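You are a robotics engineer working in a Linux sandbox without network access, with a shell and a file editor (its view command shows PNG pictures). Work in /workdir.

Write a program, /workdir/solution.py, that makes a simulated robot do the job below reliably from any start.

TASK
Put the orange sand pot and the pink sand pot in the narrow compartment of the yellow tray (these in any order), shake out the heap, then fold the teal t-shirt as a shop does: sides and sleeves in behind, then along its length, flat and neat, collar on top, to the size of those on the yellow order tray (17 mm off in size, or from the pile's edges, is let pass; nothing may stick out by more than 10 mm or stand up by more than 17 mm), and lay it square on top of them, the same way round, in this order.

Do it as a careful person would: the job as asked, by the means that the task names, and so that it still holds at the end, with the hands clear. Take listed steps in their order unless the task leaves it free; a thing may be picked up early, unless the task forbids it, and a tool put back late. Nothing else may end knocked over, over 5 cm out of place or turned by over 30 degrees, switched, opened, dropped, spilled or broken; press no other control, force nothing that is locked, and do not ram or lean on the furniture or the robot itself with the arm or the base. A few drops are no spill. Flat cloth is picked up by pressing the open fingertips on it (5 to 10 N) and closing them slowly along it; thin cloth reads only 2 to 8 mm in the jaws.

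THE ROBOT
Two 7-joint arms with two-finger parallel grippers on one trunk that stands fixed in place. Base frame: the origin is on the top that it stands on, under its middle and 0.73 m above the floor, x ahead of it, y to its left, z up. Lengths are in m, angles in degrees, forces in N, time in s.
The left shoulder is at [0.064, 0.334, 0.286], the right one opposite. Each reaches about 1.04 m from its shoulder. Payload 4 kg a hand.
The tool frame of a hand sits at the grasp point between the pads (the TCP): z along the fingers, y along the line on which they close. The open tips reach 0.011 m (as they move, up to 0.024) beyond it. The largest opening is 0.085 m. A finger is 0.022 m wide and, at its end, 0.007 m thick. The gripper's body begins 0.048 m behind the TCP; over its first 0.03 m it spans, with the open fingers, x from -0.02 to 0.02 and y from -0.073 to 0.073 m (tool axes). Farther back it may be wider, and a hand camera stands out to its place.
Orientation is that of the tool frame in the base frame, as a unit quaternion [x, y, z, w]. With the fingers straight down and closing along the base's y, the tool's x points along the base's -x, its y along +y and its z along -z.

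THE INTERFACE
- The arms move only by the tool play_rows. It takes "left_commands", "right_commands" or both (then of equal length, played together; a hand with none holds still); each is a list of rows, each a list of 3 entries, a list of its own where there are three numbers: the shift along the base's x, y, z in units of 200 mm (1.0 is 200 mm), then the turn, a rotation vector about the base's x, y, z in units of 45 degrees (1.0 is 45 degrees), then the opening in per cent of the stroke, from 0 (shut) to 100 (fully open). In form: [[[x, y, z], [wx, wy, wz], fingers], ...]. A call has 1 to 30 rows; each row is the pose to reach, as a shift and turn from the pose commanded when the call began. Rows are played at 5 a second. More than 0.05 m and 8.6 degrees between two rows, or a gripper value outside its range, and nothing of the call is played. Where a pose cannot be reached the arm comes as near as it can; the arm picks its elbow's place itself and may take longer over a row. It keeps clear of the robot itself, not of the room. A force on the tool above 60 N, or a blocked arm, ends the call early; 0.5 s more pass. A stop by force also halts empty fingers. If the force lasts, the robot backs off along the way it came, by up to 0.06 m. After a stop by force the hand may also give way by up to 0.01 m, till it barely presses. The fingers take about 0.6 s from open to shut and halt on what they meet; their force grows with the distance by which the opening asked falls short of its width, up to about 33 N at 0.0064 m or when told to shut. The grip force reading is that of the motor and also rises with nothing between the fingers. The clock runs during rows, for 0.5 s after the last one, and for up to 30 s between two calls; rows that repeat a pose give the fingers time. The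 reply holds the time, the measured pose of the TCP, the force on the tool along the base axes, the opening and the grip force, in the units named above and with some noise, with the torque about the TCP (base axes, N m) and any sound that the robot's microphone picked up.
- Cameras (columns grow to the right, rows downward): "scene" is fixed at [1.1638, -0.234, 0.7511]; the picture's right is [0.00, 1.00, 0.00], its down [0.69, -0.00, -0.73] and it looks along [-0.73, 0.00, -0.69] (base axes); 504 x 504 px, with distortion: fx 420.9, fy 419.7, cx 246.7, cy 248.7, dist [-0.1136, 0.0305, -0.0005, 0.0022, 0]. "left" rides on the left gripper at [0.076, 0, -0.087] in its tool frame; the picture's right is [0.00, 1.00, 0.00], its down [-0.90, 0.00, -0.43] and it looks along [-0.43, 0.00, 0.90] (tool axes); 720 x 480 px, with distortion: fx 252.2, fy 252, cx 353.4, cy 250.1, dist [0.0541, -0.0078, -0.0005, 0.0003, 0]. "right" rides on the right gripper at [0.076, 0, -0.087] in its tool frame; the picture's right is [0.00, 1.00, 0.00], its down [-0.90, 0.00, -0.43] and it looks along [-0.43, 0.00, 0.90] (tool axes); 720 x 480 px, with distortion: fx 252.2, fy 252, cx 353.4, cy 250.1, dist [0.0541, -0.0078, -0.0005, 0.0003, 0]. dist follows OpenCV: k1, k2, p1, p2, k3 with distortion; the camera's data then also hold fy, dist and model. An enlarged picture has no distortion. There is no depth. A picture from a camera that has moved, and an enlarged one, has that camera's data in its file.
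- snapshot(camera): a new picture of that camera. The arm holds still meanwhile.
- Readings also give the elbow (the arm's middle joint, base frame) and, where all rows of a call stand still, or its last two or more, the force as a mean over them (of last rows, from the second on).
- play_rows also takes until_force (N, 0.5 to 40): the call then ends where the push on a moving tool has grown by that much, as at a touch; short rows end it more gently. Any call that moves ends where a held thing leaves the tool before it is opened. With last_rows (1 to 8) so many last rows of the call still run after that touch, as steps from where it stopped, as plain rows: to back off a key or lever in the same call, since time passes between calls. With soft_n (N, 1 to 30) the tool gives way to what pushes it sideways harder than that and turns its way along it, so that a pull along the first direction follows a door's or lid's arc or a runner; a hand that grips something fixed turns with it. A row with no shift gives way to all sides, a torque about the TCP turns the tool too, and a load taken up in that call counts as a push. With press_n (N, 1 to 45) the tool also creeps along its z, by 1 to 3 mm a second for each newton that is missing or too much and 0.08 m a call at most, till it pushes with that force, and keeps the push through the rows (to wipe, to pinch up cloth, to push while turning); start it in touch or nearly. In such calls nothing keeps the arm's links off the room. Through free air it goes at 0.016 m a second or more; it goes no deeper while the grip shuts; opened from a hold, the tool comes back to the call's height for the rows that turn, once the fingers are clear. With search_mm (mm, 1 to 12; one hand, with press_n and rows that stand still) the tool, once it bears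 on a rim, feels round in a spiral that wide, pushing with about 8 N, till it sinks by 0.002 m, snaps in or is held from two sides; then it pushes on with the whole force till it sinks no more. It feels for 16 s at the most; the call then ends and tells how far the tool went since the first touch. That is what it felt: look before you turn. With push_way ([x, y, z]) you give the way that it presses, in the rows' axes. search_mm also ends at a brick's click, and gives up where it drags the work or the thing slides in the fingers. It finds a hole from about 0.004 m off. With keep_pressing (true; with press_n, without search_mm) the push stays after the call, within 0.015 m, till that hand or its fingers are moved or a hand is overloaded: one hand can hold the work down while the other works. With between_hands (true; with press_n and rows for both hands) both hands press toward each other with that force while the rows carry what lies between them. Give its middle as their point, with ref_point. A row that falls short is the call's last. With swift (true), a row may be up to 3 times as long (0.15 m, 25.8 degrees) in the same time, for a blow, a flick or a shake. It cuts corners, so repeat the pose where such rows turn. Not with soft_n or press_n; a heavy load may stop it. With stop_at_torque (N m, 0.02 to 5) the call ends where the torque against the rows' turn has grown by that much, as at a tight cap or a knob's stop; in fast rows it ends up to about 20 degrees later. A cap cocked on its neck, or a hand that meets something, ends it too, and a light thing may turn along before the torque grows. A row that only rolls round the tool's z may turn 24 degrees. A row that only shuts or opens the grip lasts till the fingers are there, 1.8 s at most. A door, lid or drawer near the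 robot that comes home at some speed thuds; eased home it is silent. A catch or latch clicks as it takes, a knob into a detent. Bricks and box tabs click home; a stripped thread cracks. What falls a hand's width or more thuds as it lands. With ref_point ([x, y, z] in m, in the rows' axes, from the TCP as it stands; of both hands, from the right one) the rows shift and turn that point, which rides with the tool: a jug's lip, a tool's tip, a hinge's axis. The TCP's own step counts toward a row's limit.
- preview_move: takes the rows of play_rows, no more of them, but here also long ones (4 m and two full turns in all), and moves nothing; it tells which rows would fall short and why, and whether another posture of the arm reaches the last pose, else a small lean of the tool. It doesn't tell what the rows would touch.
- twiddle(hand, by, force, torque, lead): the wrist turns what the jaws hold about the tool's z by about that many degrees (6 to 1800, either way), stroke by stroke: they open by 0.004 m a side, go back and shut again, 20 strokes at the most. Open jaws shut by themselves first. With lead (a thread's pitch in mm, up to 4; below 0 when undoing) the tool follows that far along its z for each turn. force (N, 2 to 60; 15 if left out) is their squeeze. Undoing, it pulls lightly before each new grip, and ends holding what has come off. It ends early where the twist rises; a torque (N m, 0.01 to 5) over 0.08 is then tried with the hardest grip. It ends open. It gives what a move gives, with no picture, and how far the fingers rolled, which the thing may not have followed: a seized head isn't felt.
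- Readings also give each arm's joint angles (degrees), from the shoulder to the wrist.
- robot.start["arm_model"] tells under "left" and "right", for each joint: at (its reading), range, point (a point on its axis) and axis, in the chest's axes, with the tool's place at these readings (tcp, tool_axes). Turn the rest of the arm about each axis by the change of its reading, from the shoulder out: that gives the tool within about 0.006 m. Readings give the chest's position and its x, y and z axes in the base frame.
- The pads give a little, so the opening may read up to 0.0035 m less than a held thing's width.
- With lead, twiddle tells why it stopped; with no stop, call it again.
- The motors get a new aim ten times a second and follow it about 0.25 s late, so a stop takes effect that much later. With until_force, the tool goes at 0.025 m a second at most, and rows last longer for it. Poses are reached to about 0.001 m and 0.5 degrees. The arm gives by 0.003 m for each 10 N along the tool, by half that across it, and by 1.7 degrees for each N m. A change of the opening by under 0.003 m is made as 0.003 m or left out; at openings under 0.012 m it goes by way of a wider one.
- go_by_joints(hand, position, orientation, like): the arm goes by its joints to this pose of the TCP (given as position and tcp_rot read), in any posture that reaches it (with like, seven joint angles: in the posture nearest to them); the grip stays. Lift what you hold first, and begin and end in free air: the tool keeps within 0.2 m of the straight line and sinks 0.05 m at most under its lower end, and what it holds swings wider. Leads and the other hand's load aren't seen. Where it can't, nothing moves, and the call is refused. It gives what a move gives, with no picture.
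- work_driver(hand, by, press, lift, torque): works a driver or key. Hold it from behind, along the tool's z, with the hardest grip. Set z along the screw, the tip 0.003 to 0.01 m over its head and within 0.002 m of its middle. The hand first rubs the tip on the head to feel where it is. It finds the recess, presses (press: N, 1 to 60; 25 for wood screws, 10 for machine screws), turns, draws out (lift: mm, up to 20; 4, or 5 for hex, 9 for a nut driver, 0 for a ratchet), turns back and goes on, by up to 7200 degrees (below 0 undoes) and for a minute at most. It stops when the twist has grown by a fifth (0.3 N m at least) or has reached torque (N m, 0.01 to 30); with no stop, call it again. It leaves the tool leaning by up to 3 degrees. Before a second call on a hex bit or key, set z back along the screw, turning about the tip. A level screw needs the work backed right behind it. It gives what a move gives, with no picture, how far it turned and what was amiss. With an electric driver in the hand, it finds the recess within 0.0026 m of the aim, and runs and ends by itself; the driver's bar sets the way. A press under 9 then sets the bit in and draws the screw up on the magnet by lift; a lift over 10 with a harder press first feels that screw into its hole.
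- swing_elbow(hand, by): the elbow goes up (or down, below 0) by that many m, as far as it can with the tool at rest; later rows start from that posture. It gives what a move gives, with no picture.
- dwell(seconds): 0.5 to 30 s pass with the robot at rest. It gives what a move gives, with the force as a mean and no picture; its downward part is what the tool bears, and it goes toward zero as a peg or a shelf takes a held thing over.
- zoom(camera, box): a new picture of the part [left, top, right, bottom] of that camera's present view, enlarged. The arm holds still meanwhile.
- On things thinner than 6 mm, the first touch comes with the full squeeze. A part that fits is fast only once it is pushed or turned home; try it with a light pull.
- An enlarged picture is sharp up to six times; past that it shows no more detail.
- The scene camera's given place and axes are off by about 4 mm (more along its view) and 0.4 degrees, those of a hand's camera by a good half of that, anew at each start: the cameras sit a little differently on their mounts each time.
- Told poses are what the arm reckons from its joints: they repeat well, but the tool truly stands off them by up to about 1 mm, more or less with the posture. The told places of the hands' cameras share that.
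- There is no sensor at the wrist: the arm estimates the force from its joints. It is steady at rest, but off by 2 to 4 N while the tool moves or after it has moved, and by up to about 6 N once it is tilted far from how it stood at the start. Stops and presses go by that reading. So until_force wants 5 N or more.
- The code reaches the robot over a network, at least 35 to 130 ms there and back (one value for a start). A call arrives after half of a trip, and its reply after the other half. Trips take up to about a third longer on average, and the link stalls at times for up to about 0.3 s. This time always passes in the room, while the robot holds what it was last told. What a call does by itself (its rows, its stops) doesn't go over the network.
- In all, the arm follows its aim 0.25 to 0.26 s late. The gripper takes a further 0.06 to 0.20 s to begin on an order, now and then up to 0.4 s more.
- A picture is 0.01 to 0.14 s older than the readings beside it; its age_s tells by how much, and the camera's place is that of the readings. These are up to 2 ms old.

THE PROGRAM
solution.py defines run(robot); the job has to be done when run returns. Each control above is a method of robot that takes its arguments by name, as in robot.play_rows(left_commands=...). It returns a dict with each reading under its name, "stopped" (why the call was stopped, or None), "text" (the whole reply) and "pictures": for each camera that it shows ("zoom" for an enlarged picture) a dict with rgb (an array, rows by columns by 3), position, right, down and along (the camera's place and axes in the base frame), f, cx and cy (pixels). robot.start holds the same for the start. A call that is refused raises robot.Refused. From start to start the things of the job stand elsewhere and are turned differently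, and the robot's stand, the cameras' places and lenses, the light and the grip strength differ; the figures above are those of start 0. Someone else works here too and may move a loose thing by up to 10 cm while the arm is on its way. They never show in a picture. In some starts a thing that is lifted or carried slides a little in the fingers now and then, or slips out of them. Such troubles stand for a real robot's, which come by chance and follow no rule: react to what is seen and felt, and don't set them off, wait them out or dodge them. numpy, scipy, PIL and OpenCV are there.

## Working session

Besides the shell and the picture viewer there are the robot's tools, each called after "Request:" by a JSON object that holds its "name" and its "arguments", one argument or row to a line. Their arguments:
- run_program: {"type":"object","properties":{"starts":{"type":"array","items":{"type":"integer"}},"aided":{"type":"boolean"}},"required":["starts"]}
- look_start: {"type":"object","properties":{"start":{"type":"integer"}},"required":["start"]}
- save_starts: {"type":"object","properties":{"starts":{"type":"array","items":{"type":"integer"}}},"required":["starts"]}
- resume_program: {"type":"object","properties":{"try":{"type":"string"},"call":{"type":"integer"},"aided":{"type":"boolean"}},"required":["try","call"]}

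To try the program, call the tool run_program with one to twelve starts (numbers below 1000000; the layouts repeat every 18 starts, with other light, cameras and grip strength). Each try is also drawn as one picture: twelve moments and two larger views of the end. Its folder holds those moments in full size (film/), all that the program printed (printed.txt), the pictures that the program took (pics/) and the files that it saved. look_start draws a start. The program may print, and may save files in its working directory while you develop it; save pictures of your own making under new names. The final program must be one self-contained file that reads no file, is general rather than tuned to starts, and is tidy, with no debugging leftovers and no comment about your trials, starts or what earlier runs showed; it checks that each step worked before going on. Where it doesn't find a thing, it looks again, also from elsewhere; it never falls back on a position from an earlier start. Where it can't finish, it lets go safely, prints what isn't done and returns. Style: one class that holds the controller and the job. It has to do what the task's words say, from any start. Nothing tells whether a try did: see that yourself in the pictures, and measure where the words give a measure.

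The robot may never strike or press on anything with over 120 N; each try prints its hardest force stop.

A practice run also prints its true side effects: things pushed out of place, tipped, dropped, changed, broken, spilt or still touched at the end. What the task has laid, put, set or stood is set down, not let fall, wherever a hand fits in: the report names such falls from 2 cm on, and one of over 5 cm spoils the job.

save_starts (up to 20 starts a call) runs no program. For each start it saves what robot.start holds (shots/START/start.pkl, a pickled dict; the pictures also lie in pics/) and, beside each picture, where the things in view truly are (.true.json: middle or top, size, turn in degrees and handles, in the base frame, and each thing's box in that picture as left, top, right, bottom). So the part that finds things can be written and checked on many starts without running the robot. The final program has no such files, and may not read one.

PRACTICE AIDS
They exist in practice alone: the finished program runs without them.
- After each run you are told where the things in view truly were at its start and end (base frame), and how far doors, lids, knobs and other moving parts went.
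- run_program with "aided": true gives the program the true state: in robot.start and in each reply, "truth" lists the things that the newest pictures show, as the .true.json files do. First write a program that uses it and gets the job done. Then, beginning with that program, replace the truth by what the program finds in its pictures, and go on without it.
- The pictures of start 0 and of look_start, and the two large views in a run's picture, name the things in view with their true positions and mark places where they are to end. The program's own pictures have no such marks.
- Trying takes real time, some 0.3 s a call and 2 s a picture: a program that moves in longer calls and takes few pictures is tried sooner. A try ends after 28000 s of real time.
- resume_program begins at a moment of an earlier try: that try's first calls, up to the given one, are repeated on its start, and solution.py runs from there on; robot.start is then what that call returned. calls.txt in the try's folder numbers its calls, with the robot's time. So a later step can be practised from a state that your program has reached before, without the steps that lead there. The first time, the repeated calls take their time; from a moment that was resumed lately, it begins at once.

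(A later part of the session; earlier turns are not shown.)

```bash
cd /workdir && python3 -c "
import json,pickle,numpy as np
for i in [1,3,8,17]:
    T={}
    for c in ['scene','left','right']:
        for t in json.load(open(f'shots/{i}/pics/000_{c}.true.json'))['things']: T[t['name']]=t
    for k,v in T.items(): print(i,v)
"

```

```text
1 {'name': 'orange sand pot', 'centre': [0.499, -0.229, 0.022], 'size': [0.044, 0.044, 0.044], 'yaw': -12.0, 'tilt': 0, 'foot_top_z': [0.0, 0.044], 'box': [424, 235, 457, 269]}
1 {'name': 'narrow compartment of the yellow tray', 'top': [0.701, -0.303, 0.004], 'size': [0.216, 0.078], 'yaw': -7.0}
1 {'name': 'pink sand pot', 'centre': [0.51, -0.14, 0.022], 'size': [0.044, 0.044, 0.044], 'yaw': -14.0, 'tilt': 0, 'foot_top_z': [0.0, 0.044], 'box': [475, 240, 514, 275]}
1 {'name': 'teal t-shirt', 'centre': [0.235, -0.159, 0.032], 'corners': [[0.352, -0.112, 0.008], [0.279, -0.061, 0.002], [0.135, -0.23, 0.004], [0.184, -0.26, 0.004]], 'top_z': 0.111, 'own_corners': [[0.239, -0.238, 0.001], [0.23, -0.166, 0.001], [0.333, -0.11, 0.001], [0.158, -0.214, 0.001]], 'lies_open': 0.2, 'neck': [0.257, -0.075, 0.005], 'box': [443, -11, 661, 156]}
1 {'name': 'batik mat', 'centre': [0.692, 0.18, 0.024], 'corners': [[0.802, 0.157, 0.001], [0.759, 0.262, 0.007], [0.599, 0.17, 0.005], [0.664, 0.072, 0.017]], 'top_z': 0.077, 'own_corners': [[0.651, 0.261, 0.001], [0.789, 0.179, 0.003], [0.74, 0.238, 0.024], [0.624, 0.122, 0.001]], 'lies_open': 0.22, 'box': [585, 296, 715, 381]}
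1 {'name': 'folded teal t-shirt', 'centre': [0.721, -0.128, 0.014], 'size': [0.189, 0.229, 0.021], 'yaw': -7.0, 'tilt': 0, 'foot_top_z': [0.004, 0.025], 'box': [412, 308, 536, 373]}
1 {'name': 'yellow order tray', 'centre': [0.717, -0.168, 0.008], 'size': [0.23, 0.36, 0.016], 'yaw': -7.0, 'tilt': 0, 'foot_top_z': [0.0, 0.016], 'box': [359, 286, 566, 385]}
3 {'name': 'orange sand pot', 'centre': [0.491, -0.239, 0.022], 'size': [0.044, 0.044, 0.044], 'yaw': -24.0, 'tilt': 0, 'foot_top_z': [0.0, 0.044], 'box': [492, 213, 534, 246]}
3 {'name': 'narrow compartment of the yellow tray', 'top': [0.712, -0.307, 0.004], 'size': [0.216, 0.078], 'yaw': -4.0}
3 {'name': 'pink sand pot', 'centre': [0.506, -0.142, 0.022], 'size': [0.044, 0.044, 0.044], 'yaw': 4.0, 'tilt': 0, 'foot_top_z': [0.0, 0.044], 'box': [547, 221, 597, 254]}
3 {'name': 'teal t-shirt', 'centre': [0.253, -0.165, 0.032], 'corners': [[0.353, -0.094, 0.004], [0.304, -0.064, 0.004], [0.136, -0.213, 0.008], [0.209, -0.264, 0.002]], 'top_z': 0.111, 'own_corners': [[0.249, -0.086, 0.001], [0.258, -0.158, 0.001], [0.155, -0.214, 0.001], [0.33, -0.11, 0.001]], 'lies_open': 0.2, 'neck': [0.231, -0.249, 0.005], 'box': [538, -14, 748, 135]}
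3 {'name': 'folded teal t-shirt', 'centre': [0.724, -0.131, 0.014], 'size': [0.189, 0.229, 0.021], 'yaw': -5.0, 'tilt': 0, 'foot_top_z': [0.004, 0.025], 'box': [486, 295, 600, 317]}
3 {'name': 'batik mat', 'centre': [0.692, 0.18, 0.024], 'corners': [[0.802, 0.157, 0.001], [0.759, 0.262, 0.007], [0.599, 0.17, 0.005], [0.664, 0.072, 0.017]], 'top_z': 0.077, 'own_corners': [[0.651, 0.261, 0.001], [0.789, 0.179, 0.003], [0.74, 0.238, 0.024], [0.624, 0.122, 0.001]], 'lies_open': 0.22, 'box': [654, 279, 744, 364]}
3 {'name': 'yellow order tray', 'centre': [0.722, -0.172, 0.008], 'size': [0.23, 0.36, 0.016], 'yaw': -4.0, 'tilt': 0, 'foot_top_z': [0.0, 0.016], 'box': [416, 276, 634, 378]}
8 {'name': 'orange sand pot', 'centre': [0.523, -0.281, 0.022], 'size': [0.044, 0.044, 0.044], 'yaw': 10.0, 'tilt': 0, 'foot_top_z': [0.0, 0.044], 'box': [468, 185, 510, 219]}
8 {'name': 'narrow compartment of the yellow tray', 'top': [0.753, -0.312, 0.004], 'size': [0.216, 0.078], 'yaw': 3.0}
8 {'name': 'pink sand pot', 'centre': [0.523, -0.173, 0.022], 'size': [0.044, 0.044, 0.044], 'yaw': 0.0, 'tilt': 0, 'foot_top_z': [0.0, 0.044], 'box': [536, 183, 589, 219]}
8 {'name': 'teal t-shirt', 'centre': [0.253, -0.165, 0.032], 'corners': [[0.353, -0.094, 0.004], [0.304, -0.064, 0.004], [0.136, -0.213, 0.008], [0.209, -0.263, 0.002]], 'top_z': 0.111, 'own_corners': [[0.249, -0.086, 0.001], [0.258, -0.158, 0.001], [0.155, -0.214, 0.001], [0.33, -0.11, 0.001]], 'lies_open': 0.2, 'neck': [0.231, -0.249, 0.005], 'box': [578, -14, 728, 65]}
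8 {'name': 'folded teal t-shirt', 'centre': [0.742, -0.136, 0.014], 'size': [0.189, 0.229, 0.021], 'yaw': 3.0, 'tilt': 0, 'foot_top_z': [0.004, 0.025], 'box': [476, 269, 606, 311]}
8 {'name': 'yellow order tray', 'centre': [0.745, -0.177, 0.008], 'size': [0.23, 0.36, 0.016], 'yaw': 3.0, 'tilt': 0, 'foot_top_z': [0.0, 0.016], 'box': [416, 253, 641, 362]}
8 {'name': 'batik mat', 'centre': [0.692, 0.181, 0.024], 'corners': [[0.802, 0.157, 0.001], [0.759, 0.262, 0.007], [0.599, 0.17, 0.005], [0.664, 0.072, 0.017]], 'top_z': 0.077, 'own_corners': [[0.651, 0.261, 0.001], [0.789, 0.179, 0.003], [0.74, 0.238, 0.024], [0.624, 0.122, 0.001]], 'lies_open': 0.22, 'box': [676, 242, 743, 338]}
17 {'name': 'orange sand pot', 'centre': [0.522, -0.239, 0.022], 'size': [0.044, 0.044, 0.044], 'yaw': 7.0, 'tilt': 0, 'foot_top_z': [0.0, 0.044], 'box': [466, 197, 503, 228]}
17 {'name': 'narrow compartment of the yellow tray', 'top': [0.739, -0.309, 0.004], 'size': [0.216, 0.078], 'yaw': -6.0}
17 {'name': 'pink sand pot', 'centre': [0.509, -0.163, 0.022], 'size': [0.044, 0.044, 0.044], 'yaw': 10.0, 'tilt': 0, 'foot_top_z': [0.0, 0.044], 'box': [511, 188, 555, 220]}
17 {'name': 'teal t-shirt', 'centre': [0.253, -0.165, 0.032], 'corners': [[0.353, -0.094, 0.004], [0.304, -0.064, 0.004], [0.136, -0.213, 0.008], [0.209, -0.263, 0.002]], 'top_z': 0.111, 'own_corners': [[0.249, -0.086, 0.001], [0.258, -0.158, 0.001], [0.155, -0.214, 0.001], [0.33, -0.11, 0.001]], 'lies_open': 0.2, 'neck': [0.231, -0.249, 0.005], 'box': [509, -13, 700, 96]}
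17 {'name': 'batik mat', 'centre': [0.692, 0.181, 0.024], 'corners': [[0.802, 0.157, 0.001], [0.759, 0.262, 0.007], [0.599, 0.17, 0.005], [0.664, 0.072, 0.017]], 'top_z': 0.077, 'own_corners': [[0.651, 0.261, 0.001], [0.789, 0.179, 0.003], [0.74, 0.238, 0.024], [0.624, 0.122, 0.001]], 'lies_open': 0.22, 'box': [631, 246, 743, 334]}
17 {'name': 'folded teal t-shirt', 'centre': [0.755, -0.134, 0.014], 'size': [0.189, 0.229, 0.021], 'yaw': -6.0, 'tilt': 0, 'foot_top_z': [0.004, 0.025], 'box': [463, 278, 571, 296]}
17 {'name': 'yellow order tray', 'centre': [0.752, -0.174, 0.008], 'size': [0.23, 0.36, 0.016], 'yaw': -6.0, 'tilt': 0, 'foot_top_z': [0.0, 0.016], 'box': [396, 258, 602, 361]}
```

View /workdir/shots/1/pics/000_left.png

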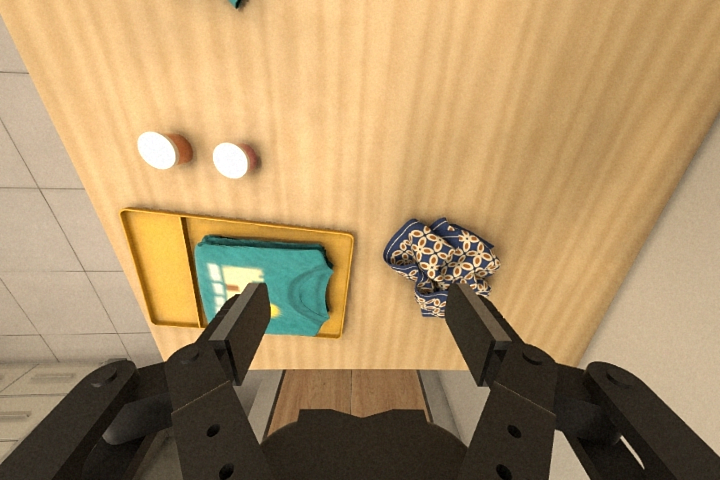

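```bash
mkdir -p /workdir/dev && cd /workdir/dev && cat > geo.py <<'EOF'
import numpy as np, cv2, json, pickle
def load_pic(path):
    p=json.load(open(path.replace('.png','.json')))
    p={k:(np.array(v) if isinstance(v,list) else v) for k,v in p.items()}
    p['rgb']=cv2.imread(path)[:,:,::-1].copy()
    return p
def project(p,P):
    P=np.asarray(P,float)-p['position']
    z=P@p['along']; z=np.where(z>1e-3,z,np.nan)
    x=P@p['right']/z; y=P@p['down']/z
    d=p.get('dist')
    if d is not None:
        k1,k2,p1,p2,k3=d
        r2=x*x+y*y
        r2=np.where(r2<4,r2,np.nan)
        s=1+r2*(k1+r2*(k2+r2*k3))
        x,y=x*s+2*p1*x*y+p2*(r2+2*x*x), y*s+p1*(r2+2*y*y)+2*p2*x*y
    return np.stack([p['f']*x+p['cx'],p.get('fy',p['f'])*y+p['cy']],-1)
def ortho(p,z=0.0,xr=(-0.2,1.0),yr=(-0.5,0.6),res=0.002):
    xs=np.arange(xr[0],xr[1],res); ys=np.arange(yr[0],yr[1],res)
    X,Y=np.meshgrid(xs,ys,indexing='ij')
    uv=np.nan_to_num(project(p,np.stack([X,Y,np.full_like(X,z)],-1)),nan=-10).astype(np.float32)
    return cv2.remap(p['rgb'],uv[...,0],uv[...,1],cv2.INTER_LINEAR)
def grid(im,xr=(-0.2,1.0),yr=(-0.5,0.6),res=0.002,step=0.1):
    im=im.copy()
    for x in np.arange(np.ceil(xr[0]/step)*step,xr[1],step):
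        r=int(round((x-xr[0])/res)); cv2.line(im,(0,r),(8,r),(255,0,0),1); cv2.putText(im,f'{x:.1f}',(10,r+4),0,0.4,(255,0,0),1)
        for y in np.arange(np.ceil(yr[0]/step)*step,yr[1],step):
            c=int(round((y-yr[0])/res)); cv2.circle(im,(c,r),1,(255,0,0),-1)
    for y in np.arange(np.ceil(yr[0]/step)*step,yr[1],step):
        c=int(round((y-yr[0])/res)); cv2.putText(im,f'{y:.1f}',(c-12,12),0,0.4,(255,0,0),1)
    return im
def save(path,rgb): cv2.imwrite(path,rgb[:,:,::-1])
EOF
python3 -c "
from geo import *
ims=[grid(ortho(load_pic(f'../shots/{i}/pics/000_{c}.png'))) for i,c in [(1,'scene'),(15,'scene'),(9,'scene'),(0,'left'),(8,'left'),(12,'left')]]
save('../tmp/a.png',np.vstack([np.hstack(ims[:3]),np.hstack(ims[3:])]))
"
```

```text
(no output)
```

View /workdir/tmp/a.png

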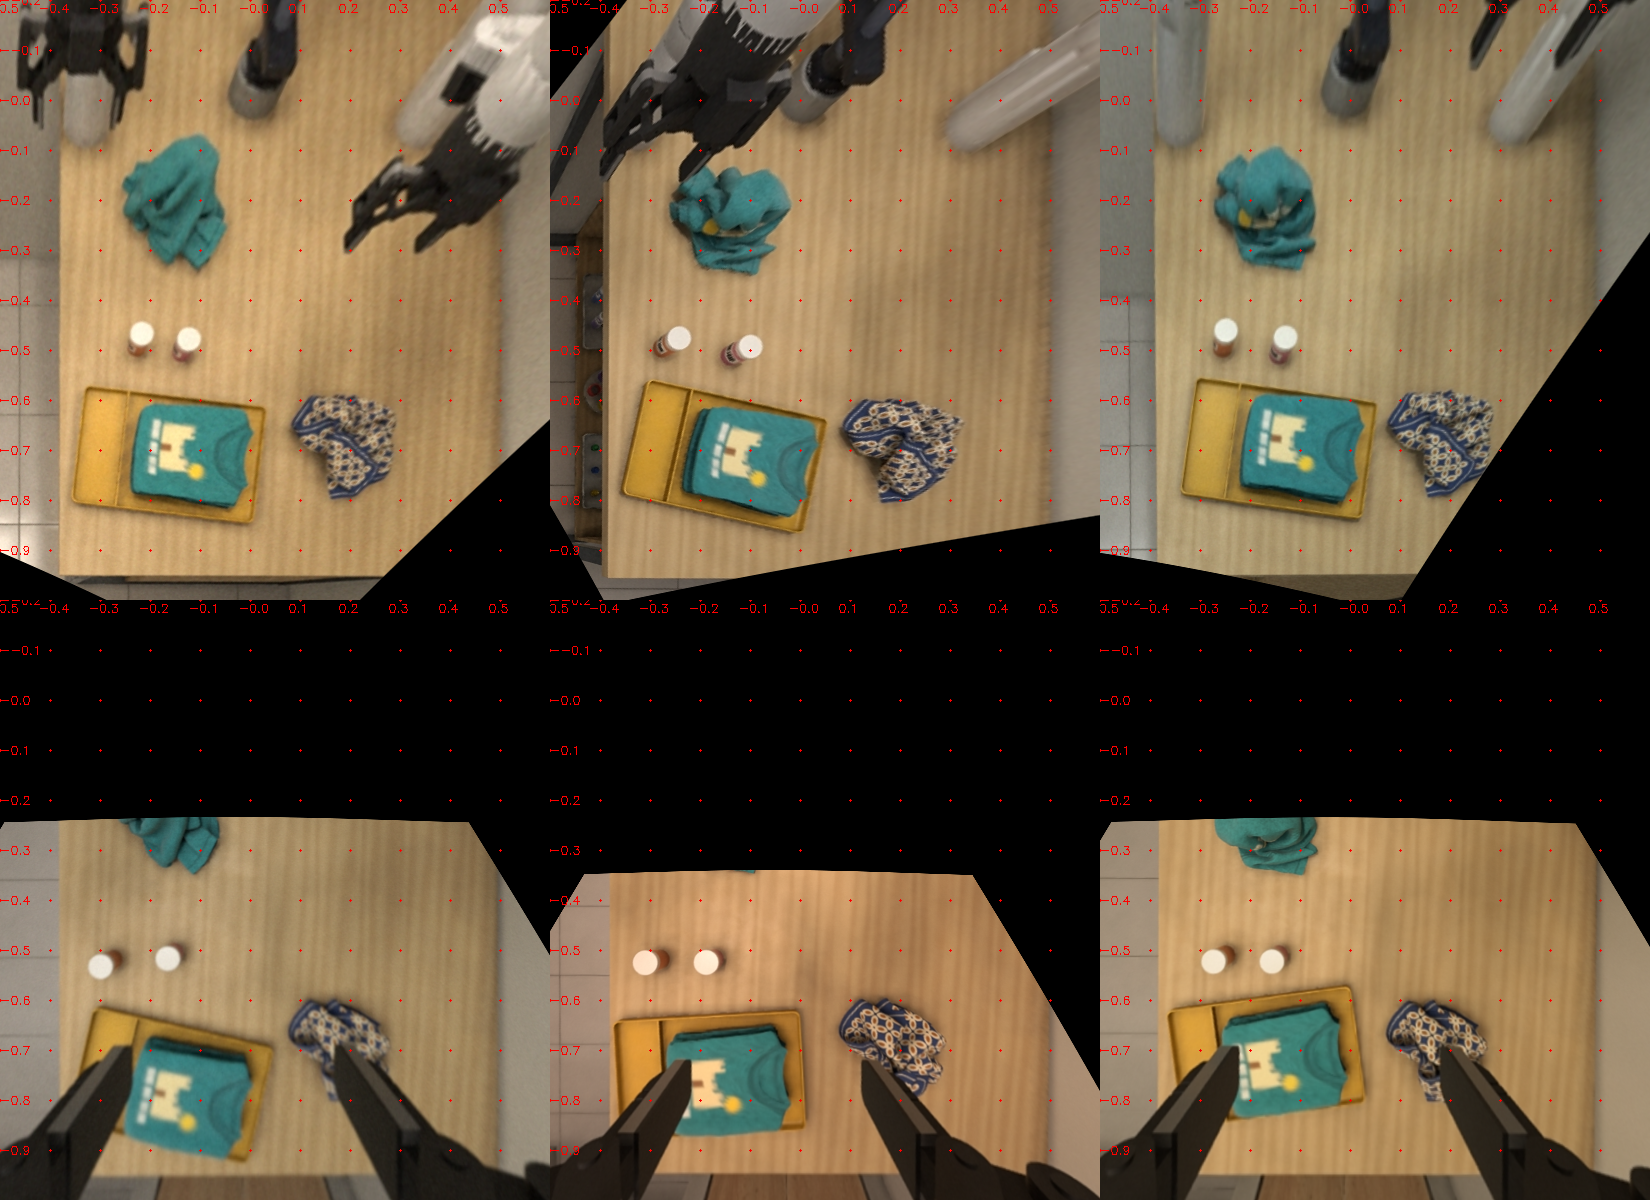

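```bash
cd /workdir/dev && cat > base.py <<'EOF'
import time
import numpy as np
import cv2
from scipy.spatial.transform import Rotation as Rot, Slerp

def down(yaw=0.0, tilt=0.0, tilt_dir=0.0):
    """fingers down; yaw 0 closes along y (camera on the -x side); tilt leans the finger tips toward tilt_dir"""
    r = Rot.from_euler('z', yaw, degrees=True) * Rot.from_quat([0, 1, 0, 0])
    if tilt:
        a = np.radians(tilt_dir)
        r = Rot.from_rotvec(np.radians(tilt) * np.array([np.sin(a), -np.cos(a), 0])) * r
    return r

class Base:
    def __init__(s, robot):
        s.robot = robot
        s.last = robot.start
        s.grip = {h: (0 if robot.start[h + '_finger_gap'] < 0.02 else min(100, robot.start[h + '_finger_gap'] / 0.085 * 100)) for h in ('left', 'right')}
        s.t0 = time.time()
    def pos(s, h): return np.array(s.last[h + '_position'], float)
    def rot(s, h): return Rot.from_quat(s.last[h + '_tcp_rot'])
    def gap(s, h): return s.last[h + '_finger_gap']
    def force(s, h): return np.array(s.last[h + '_wrist_force'], float)
    def log(s, *a): print(f'[{s.last["t"]:.1f} {time.time()-s.t0:.0f}s]', *a, flush=True)
    def state(s, tag=''):
        for h in ('left', 'right'):
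            s.log(tag, h, s.pos(h), 'gap', s.gap(h), 'gf', s.last[h + '_grasp_force'], 'F', s.force(h), 'q', s.last[h + '_joint angles'])
    def play(s, tracks, **kw):
        """tracks: hand -> list of (pos, rot, grip)"""
        n = max(len(t) for t in tracks.values())
        for i in range(0, n, 30):
            args = {}
            for h, t in tracks.items():
                t = t + [t[-1]] * (n - len(t))
                if i == 0: p0, r0 = s.pos(h), s.rot(h)
                else: p0, r0 = t[i - 1][0], t[i - 1][1]
                args[h + '_commands'] = [[((p - p0) / 0.2).tolist(), (np.degrees((r * r0.inv()).as_rotvec()) / 45).tolist(), float(g)] for p, r, g in t[i:i + 30]]
                s.grip[h] = t[i:i + 30][-1][2]
            s.last = s.robot.play_rows(**args, **kw)
            if s.last['stopped']:
                if 'until_force' not in kw: s.log('STOPPED', s.last['stopped'])
                break
        return s.last
    def path(s, legs, step=0.045, turn=8.0, hold=0, **kw):
        """legs: list of dict hand -> (pos, rot, grip) (None keeps)"""
        hands = sorted({h for l in legs for h in l if h in ('left', 'right')})
        cur = {h: (s.pos(h), s.rot(h), s.grip[h]) for h in hands}
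        tr = {h: [] for h in hands}
        for l in legs:
            to = {}
            for h in hands:
                v = list(l.get(h, ())) + [None] * 3
                to[h] = (cur[h][0] if v[0] is None else np.array(v[0], float), cur[h][1] if v[1] is None else v[1], cur[h][2] if v[2] is None else v[2])
            st = l.get('step', step)
            n = max([1, l.get('n', 1)] + [int(np.ceil(max(np.linalg.norm(to[h][0] - cur[h][0]) / st, np.degrees((to[h][1] * cur[h][1].inv()).magnitude()) / turn))) for h in hands])
            for h in hands:
                rv = (to[h][1] * cur[h][1].inv()).as_rotvec()
                for k in range(1, n + 1):
                    f = k / n
                    tr[h].append((cur[h][0] + f * (to[h][0] - cur[h][0]), Rot.from_rotvec(rv * f) * cur[h][1], cur[h][2] + f * (to[h][2] - cur[h][2])))
            cur = to
        for h in hands: tr[h] += [tr[h][-1]] * hold
        return s.play(tr, **kw)
    def go(s, h, p=None, r=None, g=None, **kw):
        n = kw.pop('n', 1)
        return s.path([{h: (p, r, g), 'n': n}], **kw)
    def snap(s, cam):
        r = s.robot.snapshot(camera=cam)
        s.truth = r.get('truth')
        return r['pictures'][cam]
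    def thing(s, name, r=None):
        t = (r or s.last).get('truth')
        for x in t:
            if x['name'] == name: return x
EOF
cat > e1.py <<'EOF'
def run(robot):
    s = Base(robot)
    print(robot.start['truth'])
    T = {t['name']: t for t in robot.start['truth']}
    N = T['narrow compartment of the yellow tray']
    yaw = N['yaw']; a = np.radians(yaw); u = np.array([np.cos(a), np.sin(a), 0])
    r = s.path([{'left': ([0.4, 0.25, 0.35], down(0)), 'right': ([0.45, -0.25, 0.3], down(0))}])
    print(r.keys(), r['pictures'].keys(), r['text'])
    s.state()
    for name, k in (('orange sand pot', 1), ('pink sand pot', -1)):
        c = np.array(T[name]['centre'])
        R = down(yaw + 90)
        s.path([{'right': (c + [0, 0, 0.1], R, 80)}, {'right': ([c[0], c[1], 0.032],), 'step': 0.03}])
        s.go('right', g=0)
        s.state('grip')
        t = np.array(N['top']) + u * 0.05 * k
        s.path([{'right': (c + [0, 0, 0.09],)}, {'right': (t + [0, 0, 0.1],)}, {'right': (t + [0, 0, 0.04],)}])
        s.go('right', t + [0, 0, 0.025], until_force=6)
        s.state('put')
        s.path([{'right': (None, None, 70)}, {'right': (t + [0, 0, 0.12],)}])
    s.go('right', [0.68, -0.13, 0.25], down(0, 25, 180), 100)
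    s.state('look')
    s.snap('right')
    s.go('right', [0.30, -0.16, 0.25], down(0, 25, 180), 100)
    s.state('look')
    s.snap('right')
    s.snap('scene')
    s.log('done')
EOF
cat base.py e1.py > ../solution.py
```

```text
(no output)
```

Request:
{"name": "run_program", "arguments": {
  "starts": [0],
  "aided": true
}}

```text
start 0: the program ran to its end; ended at 31 s after 16 calls; force stops 0; side effects: none; picture: runs/003_start0/film.png
truly, at the start (base frame, m): orange sand pot middle [0.52, -0.274, 0.022], turned -11.0 degrees; narrow compartment of the yellow tray top [0.73, -0.289, 0.004], turned -13.0 degrees; pink sand pot middle [0.506, -0.153, 0.022], turned -1.0 degrees; teal t-shirt middle [0.235, -0.159, 0.032], its own corners (two of the hem, then the upper outer ends) [[0.239, -0.238, 0.001], [0.23, -0.166, 0.001], [0.333, -0.11, 0.001], [0.158, -0.214, 0.001]], the middle of its top edge [0.257, -0.075, 0.005], 20% lying open
truly, at the end (base frame, m): orange sand pot middle [0.778, -0.302, 0.026], turned -11.0 degrees; narrow compartment of the yellow tray top [0.73, -0.289, 0.004], turned -13.0 degrees; pink sand pot middle [0.683, -0.278, 0.026], turned -2.0 degrees; teal t-shirt middle [0.235, -0.159, 0.032], its own corners (two of the hem, then the upper outer ends) [[0.239, -0.238, 0.001], [0.23, -0.166, 0.001], [0.333, -0.11, 0.001], [0.158, -0.214, 0.001]], the middle of its top edge [0.257, -0.075, 0.005], 20% lying open; batik mat middle [0.692, 0.18, 0.024], its own corners [[0.651, 0.261, 0.001], [0.789, 0.179, 0.003], [0.74, 0.238, 0.024], [0.624, 0.122, 0.001]], 22% lying open
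, -0.02]
left_finger_gap: 0.0851
left_grasp_force: 0.0
left_joint angles: [24.3, 4.9, 12.3, 93.5, -1.1, 81.7, 168.2]
left_elbow: [0.0959, 0.3201, 0.7052]
right_position: [0.4496, -0.2512, 0.2999]
right_tcp_rot: [0.0, 1.0, 0.0, 0.0]
right_wrist_force: [-1.6, -1.2, -0.9]
right_ft_torque: [0.13, -0.39, 0.18]
right_finger_gap: 0.0851
right_grasp_force: 0.1
right_joint angles: [60.4, 21.4, 68.9, 94.4, -20.3, 78.3, -168.6]
right_elbow: [0.147, -0.196, 0.6751]
left joints allow a turn about the tool's z of: [0.0, -350.0]
right joints allow a turn about the tool's z of: [50.0, -360.0]
chest position: [-0.0002, -0.0, 0.2858]
chest axes: [[1.0, 0.0, 0.0], [0.0, 1.0, 0.0], [0.0, 0.0, 1.0]]
[2.7 5s]  left [0.3997 0.2492 0.3499] gap 0.0851 gf 0.0 F [-0.1 -0.5 -1.8] q [24.3, 4.9, 12.3, 93.5, -1.1, 81.7, 168.2]
[2.7 5s]  right [ 0.4496 -0.2512  0.2999] gap 0.0851 gf 0.1 F [-1.6 -1.2 -0.9] q [60.4, 21.4, 68.9, 94.4, -20.3, 78.3, -168.6]
[8.3 19s] grip left [0.3997 0.2493 0.3499] gap 0.0851 gf 0.0 F [ 0.  -0.6 -1.8] q [24.3, 4.9, 12.3, 93.5, -1.1, 81.7, 168.2]
[8.3 19s] grip right [ 0.5205 -0.2726  0.0324] gap 0.0433 gf 32.5 F [ 0.  -0.6 -0.8] q [26.3, 44.8, 30.0, 103.3, -32.8, 40.9, -80.9]
[12.9 32s] put left [0.3997 0.2492 0.3499] gap 0.0851 gf 0.1 F [ 0.  -0.7 -1.6] q [24.2, 4.9, 12.3, 93.5, -1.1, 81.7, 168.2]
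[12.9 32s] put right [ 0.7785 -0.3002  0.0364] gap 0.0433 gf 32.9 F [-2.8 -0.5 -0.8] q [7.5, 76.2, 31.0, 23.2, -30.2, 83.8, -98.6]
[19.7 49s] grip left [0.3997 0.2492 0.3499] gap 0.0851 gf 0.1 F [-0.1 -0.6 -1.7] q [24.2, 4.9, 12.3, 93.5, -1.1, 81.7, 168.2]
[19.7 49s] grip right [ 0.5059 -0.1526  0.0327] gap 0.0433 gf 32.2 F [ 0.  -0.7  0.1] q [39.8, 45.9, 29.0, 99.9, -31.2, 42.7, -97.6]
[23.2 59s] put left [0.3997 0.2493 0.3499] gap 0.0851 gf 0.0 F [-0.1 -0.4 -1.7] q [24.2, 4.9, 12.3, 93.5, -1.1, 81.7, 168.2]
[23.2 59s] put right [ 0.6815 -0.278   0.0392] gap 0.0429 gf 33.2 F [-0.8  1.5  0.4] q [17.8, 59.7, 29.8, 64.5, -29.0, 62.8, -90.4]
[27.4 68s] look left [0.3997 0.2492 0.3499] gap 0.0851 gf 0.2 F [ 0.  -0.4 -1.8] q [24.2, 4.9, 12.3, 93.5, -1.1, 81.7, 168.2]
[27.4 68s] look right [ 0.6799 -0.2015  0.1872] gap 0.0736 gf 0.0 F [ 0.   0.4 -1.2] q [14.8, 70.4, 36.2, 8.8, -32.4, 115.9, -150.8]
[31.2 77s] look left [0.3997 0.2493 0.35  ] gap 0.0851 gf 0.0 F [-0.1 -0.5 -1.7] q [24.2, 4.9, 12.3, 93.5, -1.1, 81.7, 168.2]
[31.2 77s] look right [ 0.3015 -0.1611  0.2509] gap 0.0851 gf 0.1 F [ 0.  -1.  -1.1] q [71.4, 31.3, 71.3, 102.1, -27.8, 94.7, -171.6]
[31.2 80s] done
```

```bash
cd /workdir; ls runs/003_start0 runs/003_start0/pics runs/003_start0/film; cat runs/003_start0/calls.txt; head -c 2500 runs/003_start0/printed.txt
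```

```text
runs/003_start0:
calls.txt
film
film.png
pics
printed.txt
solution.py

runs/003_start0/film:
00_0s.png
01_7s.png
02_7s.png
03_13s.png
04_18s.png
05_18s.png
06_23s.png
07_23s.png
08_31s.png
09_31s.png
10_31s.png
11_31s.png

runs/003_start0/pics:
000_left.json
000_left.png
000_right.json
000_right.png
000_scene.json
000_scene.png
017_right.json
017_right.png
020_right.json
020_right.png
021_scene.json
021_scene.png
1 2.7 s play_rows
2 6.7 s play_rows
3 8.3 s play_rows
4 11.5 s play_rows
5 12.9 s play_rows
6 14.7 s play_rows
7 18.0 s play_rows
8 19.7 s play_rows
9 22.1 s play_rows
10 23.2 s play_rows
11 24.8 s play_rows
12 27.4 s play_rows
13 27.5 s snapshot
14 31.2 s play_rows
15 31.3 s snapshot
16 31.3 s snapshot
[{'name': 'orange sand pot', 'centre': [0.52, -0.274, 0.022], 'size': [0.044, 0.044, 0.044], 'yaw': -11.0, 'tilt': 0, 'foot_top_z': [0.0, 0.044]}, {'name': 'narrow compartment of the yellow tray', 'top': [0.73, -0.289, 0.004], 'size': [0.216, 0.078], 'yaw': -13.0}, {'name': 'pink sand pot', 'centre': [0.506, -0.153, 0.022], 'size': [0.044, 0.044, 0.044], 'yaw': -1.0, 'tilt': 0, 'foot_top_z': [0.0, 0.044]}, {'name': 'teal t-shirt', 'centre': [0.235, -0.159, 0.032], 'corners': [[0.352, -0.112, 0.008], [0.279, -0.061, 0.002], [0.135, -0.23, 0.004], [0.184, -0.26, 0.004]], 'top_z': 0.111, 'own_corners': [[0.239, -0.238, 0.001], [0.23, -0.166, 0.001], [0.333, -0.11, 0.001], [0.158, -0.214, 0.001]], 'lies_open': 0.2, 'neck': [0.257, -0.075, 0.005]}]
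dict_keys(['stopped', 'text', 't', 'left_position', 'left_tcp_rot', 'left_wrist_force', 'left_ft_torque', 'left_finger_gap', 'left_grasp_force', 'left_joint angles', 'left_elbow', 'right_position', 'right_tcp_rot', 'right_wrist_force', 'right_ft_torque', 'right_finger_gap', 'right_grasp_force', 'right_joint angles', 'right_elbow', "left joints allow a turn about the tool's z of", "right joints allow a turn about the tool's z of", 'chest position', 'chest axes', 'truth', 'pictures']) dict_keys([]) t: 2.7
left_position: [0.3997, 0.2492, 0.3499]
left_tcp_rot: [0.0, 1.0, 0.0, 0.001]
left_wrist_force: [-0.1, -0.5, -1.8]
left_ft_torque: [0.1, 0.0, -0.02]
left_finger_gap: 0.0851
left_grasp_force: 0.0
left_joint angles: [24.3, 4.9, 12.3, 93.5, -1.1, 81.7, 168.2]
left_elbow: [0.0959, 0.3201, 0.7052]
right_position: [0.4496, -0.2512, 0.2999]
right_tcp_rot: [0.0, 1.0, 0.0, 0.0]
right_wrist_force: [-1.6, -1.2, -0.9]
right_ft_torque: [0.13, -0.39, 0.18]
right_finger_gap: 0.0851
right_grasp_force: 0.1
right_joint angles: [60.4, 21.4, 68.9, 94.4, -20.3, 78.3, -168.6]
right_elbow: [0.147, -0.196, 0.6751]
left joints allow a turn about the tool's z of: [0.0, -350.0]
right joints allow a turn about the tool's z of: [50.0, -360.0]
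chest position: [-0.0002, -0.0, 0.2858]
chest axes: [[1.0, 0.0, 0.0], [0.0, 1.0, 0.0], [0.0, 0.0, 1.0]]
[2.7 5s]  left [0.3997 0.2492 0.3499] gap 0.0851 gf 0.0 F [-0.1 -0.5 -1.8] q [24.3, 4.9, 12.3, 93.5, -1.1, 81.7, 168.2]
[2.7 5s]  right [ 0.4496 -0.2512  0.2999] gap 0.0851 gf 0.1 F [-1.6 -1.2 -0.9] q [60.4, 21.4, 68.9, 94.4, -20.3, 78.3, -168.6]
[8.3 19s] grip left [0.3997 0.2493 0.3499] gap 0.0851 gf 0.0 F [ 0.  -0.6 -1.8] q [24.3, 4.9, 12.3, 93.5, -1.1, 81.7, 168.2]
[8.3 19s] grip right [ 0.5205 -0.2726 
```

View /workdir/runs/003_start0/film.png

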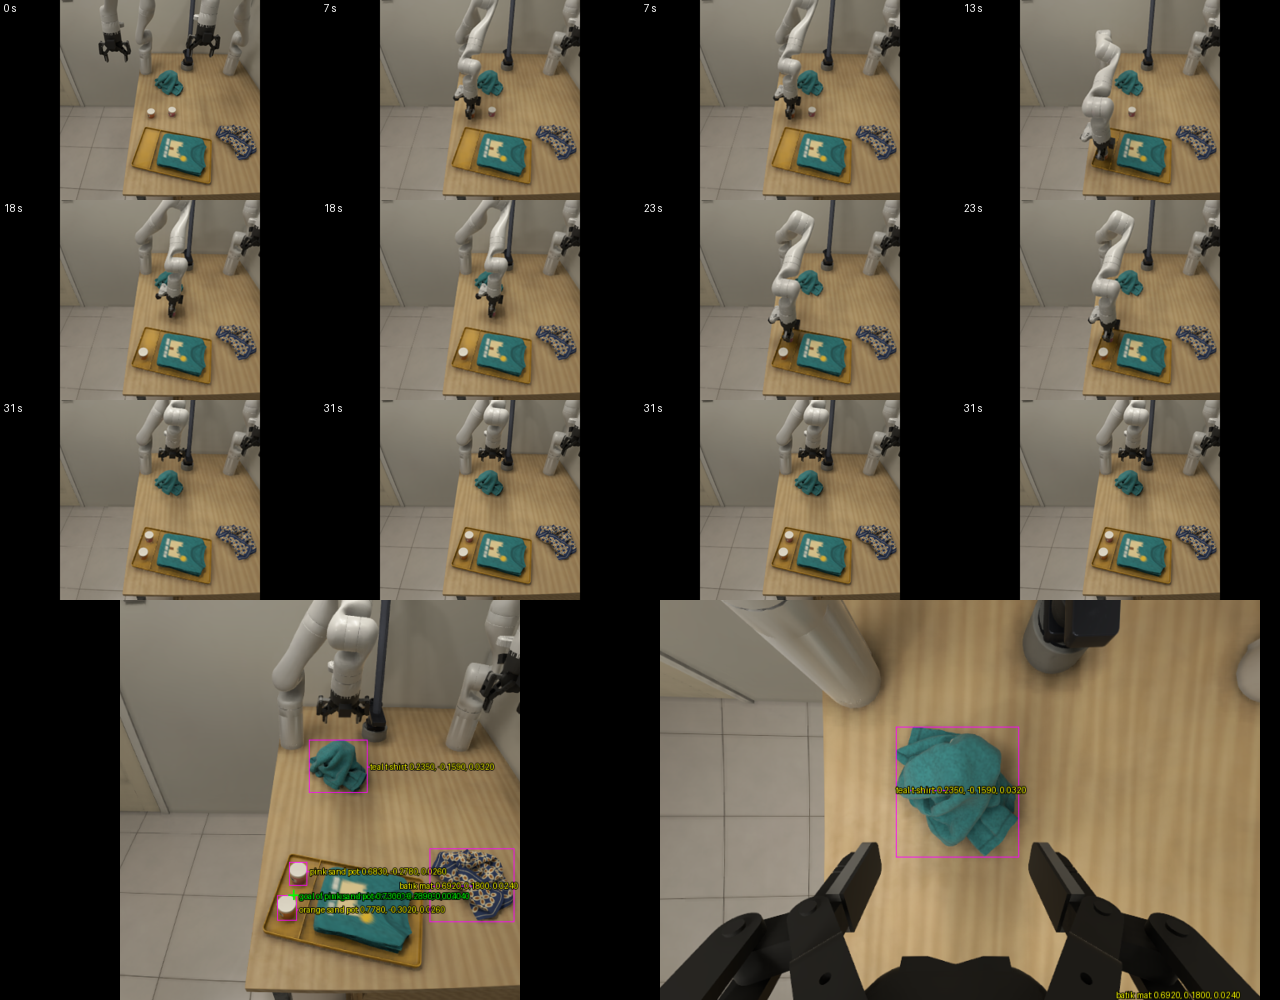

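```bash
cd /workdir/dev && cat > e2.py <<'EOF'
def run(robot):
    s = Base(robot)
    def tr(tag):
        t = s.thing('teal t-shirt'); s.log(tag, t)
    def zoomat(cam, P, half):
        p = s.snap(cam)
        d = np.array(P) - p['position']; z = d @ p['along']
        u = p['cx'] + p['f'] * (d @ p['right']) / z; v = p['cy'] + p['f'] * (d @ p['down']) / z
        w = p['f'] * half / z
        H, W = p['rgb'].shape[:2]
        r = robot.zoom(camera=cam, box=[int(max(0, u - w)), int(max(0, v - w)), int(min(W, u + w)), int(min(H, v + w))])
        q = r['pictures']['zoom']
        print({k: (v if k != 'rgb' else v.shape) for k, v in q.items()})
    zoomat('right', [0.235, -0.16, 0.03], 0.15)
    zoomat('scene', [0.74, -0.12, 0.02], 0.17)
    s.path([{'right': ([0.225, -0.165, 0.16], down(0), 100)}, {'right': ([0.225, -0.165, 0.075],), 'step': 0.03}])
    s.go('right', g=0)
    s.state('grip')
    s.path([{'right': ([0.25, -0.15, 0.3],)}, {'right': ([0.35, -0.05, 0.55],), 'left': ([0.35, 0.35, 0.3], down(-90, 45, -90))}], hold=3)
    s.state('up')
    s.snap('scene'); s.snap('left'); s.snap('right')
    print(s.truth)
    s.log('done')
EOF
cat base.py e2.py > ../solution.py
```

```text
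(no output)
```

Request:
{"name": "resume_program", "arguments": {
  "try": "003_start0",
  "call": 14,
  "aided": true
}}

```text
start 0: the program ran to its end; ended at 45 s after 10 calls; force stops 0; side effects: party tee is still touched; picture: runs/004_start0/film.png
truly, at the start (base frame, m): orange sand pot middle [0.52, -0.274, 0.022], turned -11.0 degrees; narrow compartment of the yellow tray top [0.73, -0.289, 0.004], turned -13.0 degrees; pink sand pot middle [0.506, -0.153, 0.022], turned -1.0 degrees; teal t-shirt middle [0.235, -0.159, 0.032], its own corners (two of the hem, then the upper outer ends) [[0.239, -0.238, 0.001], [0.23, -0.166, 0.001], [0.333, -0.11, 0.001], [0.158, -0.214, 0.001]], the middle of its top edge [0.257, -0.075, 0.005], 20% lying open
truly, at the end (base frame, m): orange sand pot middle [0.778, -0.302, 0.026], turned -11.0 degrees; narrow compartment of the yellow tray top [0.73, -0.289, 0.004], turned -13.0 degrees; pink sand pot middle [0.683, -0.278, 0.026], turned -2.0 degrees; teal t-shirt middle [0.258, -0.158, 0.203], its own corners (two of the hem, then the upper outer ends) [[0.283, -0.216, 0.141], [0.267, -0.171, 0.178], [0.313, -0.126, 0.106], [0.238, -0.205, 0.063]], the middle of its top edge [0.255, -0.134, 0.11], 12% lying open; batik mat middle [0.692, 0.18, 0.024], its own corners [[0.651, 0.261, 0.001], [0.789, 0.179, 0.003], [0.74, 0.238, 0.024], [0.624, 0.122, 0.001]], 22% lying open
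{'position': array([ 0.2686, -0.1616,  0.3628]), 'right': array([-1.3e-03,  1.0e+00, -7.0e-04]), 'down': array([1.    , 0.0013, 0.0101]), 'along': array([ 1.01e-02, -7.00e-04, -1.00e+00]), 'f': 542.0, 'cx': 357.7, 'cy': 300.4, 'age_s': 0.03, 'rgb': (482, 720, 3)}
{'position': array([ 1.1638, -0.234 ,  0.7511]), 'right': array([0.0022, 1.    , 0.    ]), 'down': array([ 0.6872, -0.0015, -0.7265]), 'along': array([-0.7265,  0.0016, -0.6872]), 'f': 1137.6, 'cx': 88.3, 'cy': -96.0, 'age_s': 0.049, 'rgb': (504, 504, 3)}
[39.2 99s] grip left [0.3997 0.2492 0.3499] gap 0.0851 gf 0.2 F [-0.2 -0.4 -1.9] q [24.2, 4.9, 12.3, 93.5, -1.1, 81.7, 168.2]
[39.2 99s] grip right [ 0.225  -0.1649  0.075 ] gap 0.0067 gf 3.5 F [ 0.  -0.5  0.2] q [100.6, 48.9, 90.3, 144.9, -63.1, 57.8, -143.5]
[44.5 183s] STOPPED stopped in row 7 (left hand): the arm was blocked (upper arm on something outside); the commanded pose is now the measured one
[44.5 183s] up left [0.3996 0.2502 0.3517] gap 0.0851 gf 0.1 F [-1.5 -1.1 -1.3] q [-45.8, 20.2, -81.3, 91.5, 20.9, 85.9, 143.3]
[44.5 183s] up right [ 0.2499 -0.1491  0.3001] gap 0.0044 gf 32.1 F [-0.5 -1.2 -1.1] q [113.3, 45.2, 127.9, 114.1, -34.3, 96.4, -159.7]
[{'name': 'orange sand pot', 'centre': [0.778, -0.302, 0.026], 'size': [0.044, 0.044, 0.044], 'yaw': -11.0, 'tilt': 0, 'foot_top_z': [0.004, 0.048]}, {'name': 'narrow compartment of the yellow tray', 'top': [0.73, -0.289, 0.004], 'size': [0.216, 0.078], 'yaw': -13.0}, {'name': 'pink sand pot', 'centre': [0.683, -0.278, 0.026], 'size': [0.044, 0.044, 0.044], 'yaw': -2.0, 'tilt': 0, 'foot_top_z': [0.004, 0.048]}, {'name': 'teal t-shirt', 'centre': [0.258, -0.158, 0.203], 'corners': [[0.343, -0.155, 0.191], [0.25, -0.1, 0.161], [0.168, -0.158, 0.1], [0.275, -0.234, 0.146]], 'top_z': 0.32, 'own_corners': [[0.283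, -0.216, 0.141], [0.267, -0.171, 0.178], [0.313, -0.126, 0.106], [0.238, -0.205, 0.063]], 'lies_open': 0.12, 'neck': [0.255, -0.134, 0.11]}, {'name': 'batik mat', 'centre': [0.692, 0.18, 0.024], 'corners': [[0.802, 0.157, 0.001], [0.759, 0.262, 0.007], [0.599, 0.17, 0.005], [0.664, 0.072, 0.017]], 'top_z': 0.077, 'own_corners': [[0.651, 0.261, 0.001], [0.789, 0.179, 0.003], [0.74, 0.238, 0.024], [0.624, 0.122, 0.001]], 'lies_open': 0.22}]
[44.5 192s] done
```

```bash
cd /workdir; ls runs/004_start0/pics; cat runs/004_start0/calls.txt | tail -12; cd dev; cat > mont.py <<'EOF'
import sys,cv2,numpy as np
out=sys.argv[1]; cols=int(sys.argv[2]); H=int(sys.argv[3]); fs=sys.argv[4:]
ims=[]
for f in fs:
    im=cv2.imread(f); im=cv2.resize(im,(int(im.shape[1]*H/im.shape[0]),H),interpolation=cv2.INTER_AREA if im.shape[0]>H else cv2.INTER_CUBIC)
    cv2.putText(im,'/'.join(f.split('/')[-3::2])[:40],(3,14),0,0.45,(0,255,255),1); ims.append(im)
rows=[np.hstack(ims[i:i+cols]) for i in range(0,len(ims),cols)]
W=max(r.shape[1] for r in rows)
cv2.imwrite(out,np.vstack([np.pad(r,((0,0),(0,W-r.shape[1]),(0,0))) for r in rows]))
EOF
python3 mont.py ../tmp/a.png 2 480 $(ls ../runs/004_start0/pics/*zoom*.png) $(ls ../runs/004_start0/pics/*.png | tail -3)
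```

```text
021_right.json
021_right.png
022_zoom.json
022_zoom.png
023_scene.json
023_scene.png
024_zoom.json
024_zoom.png
030_scene.json
030_scene.png
031_left.json
031_left.png
032_right.json
032_right.png
13 27.5 s snapshot
14 31.2 s play_rows
15 31.3 s snapshot
16 31.4 s zoom
17 31.4 s snapshot
18 31.5 s zoom
19 33.7 s play_rows
20 39.2 s play_rows
21 44.5 s play_rows
22 44.5 s snapshot
23 44.6 s snapshot
24 44.7 s snapshot
```

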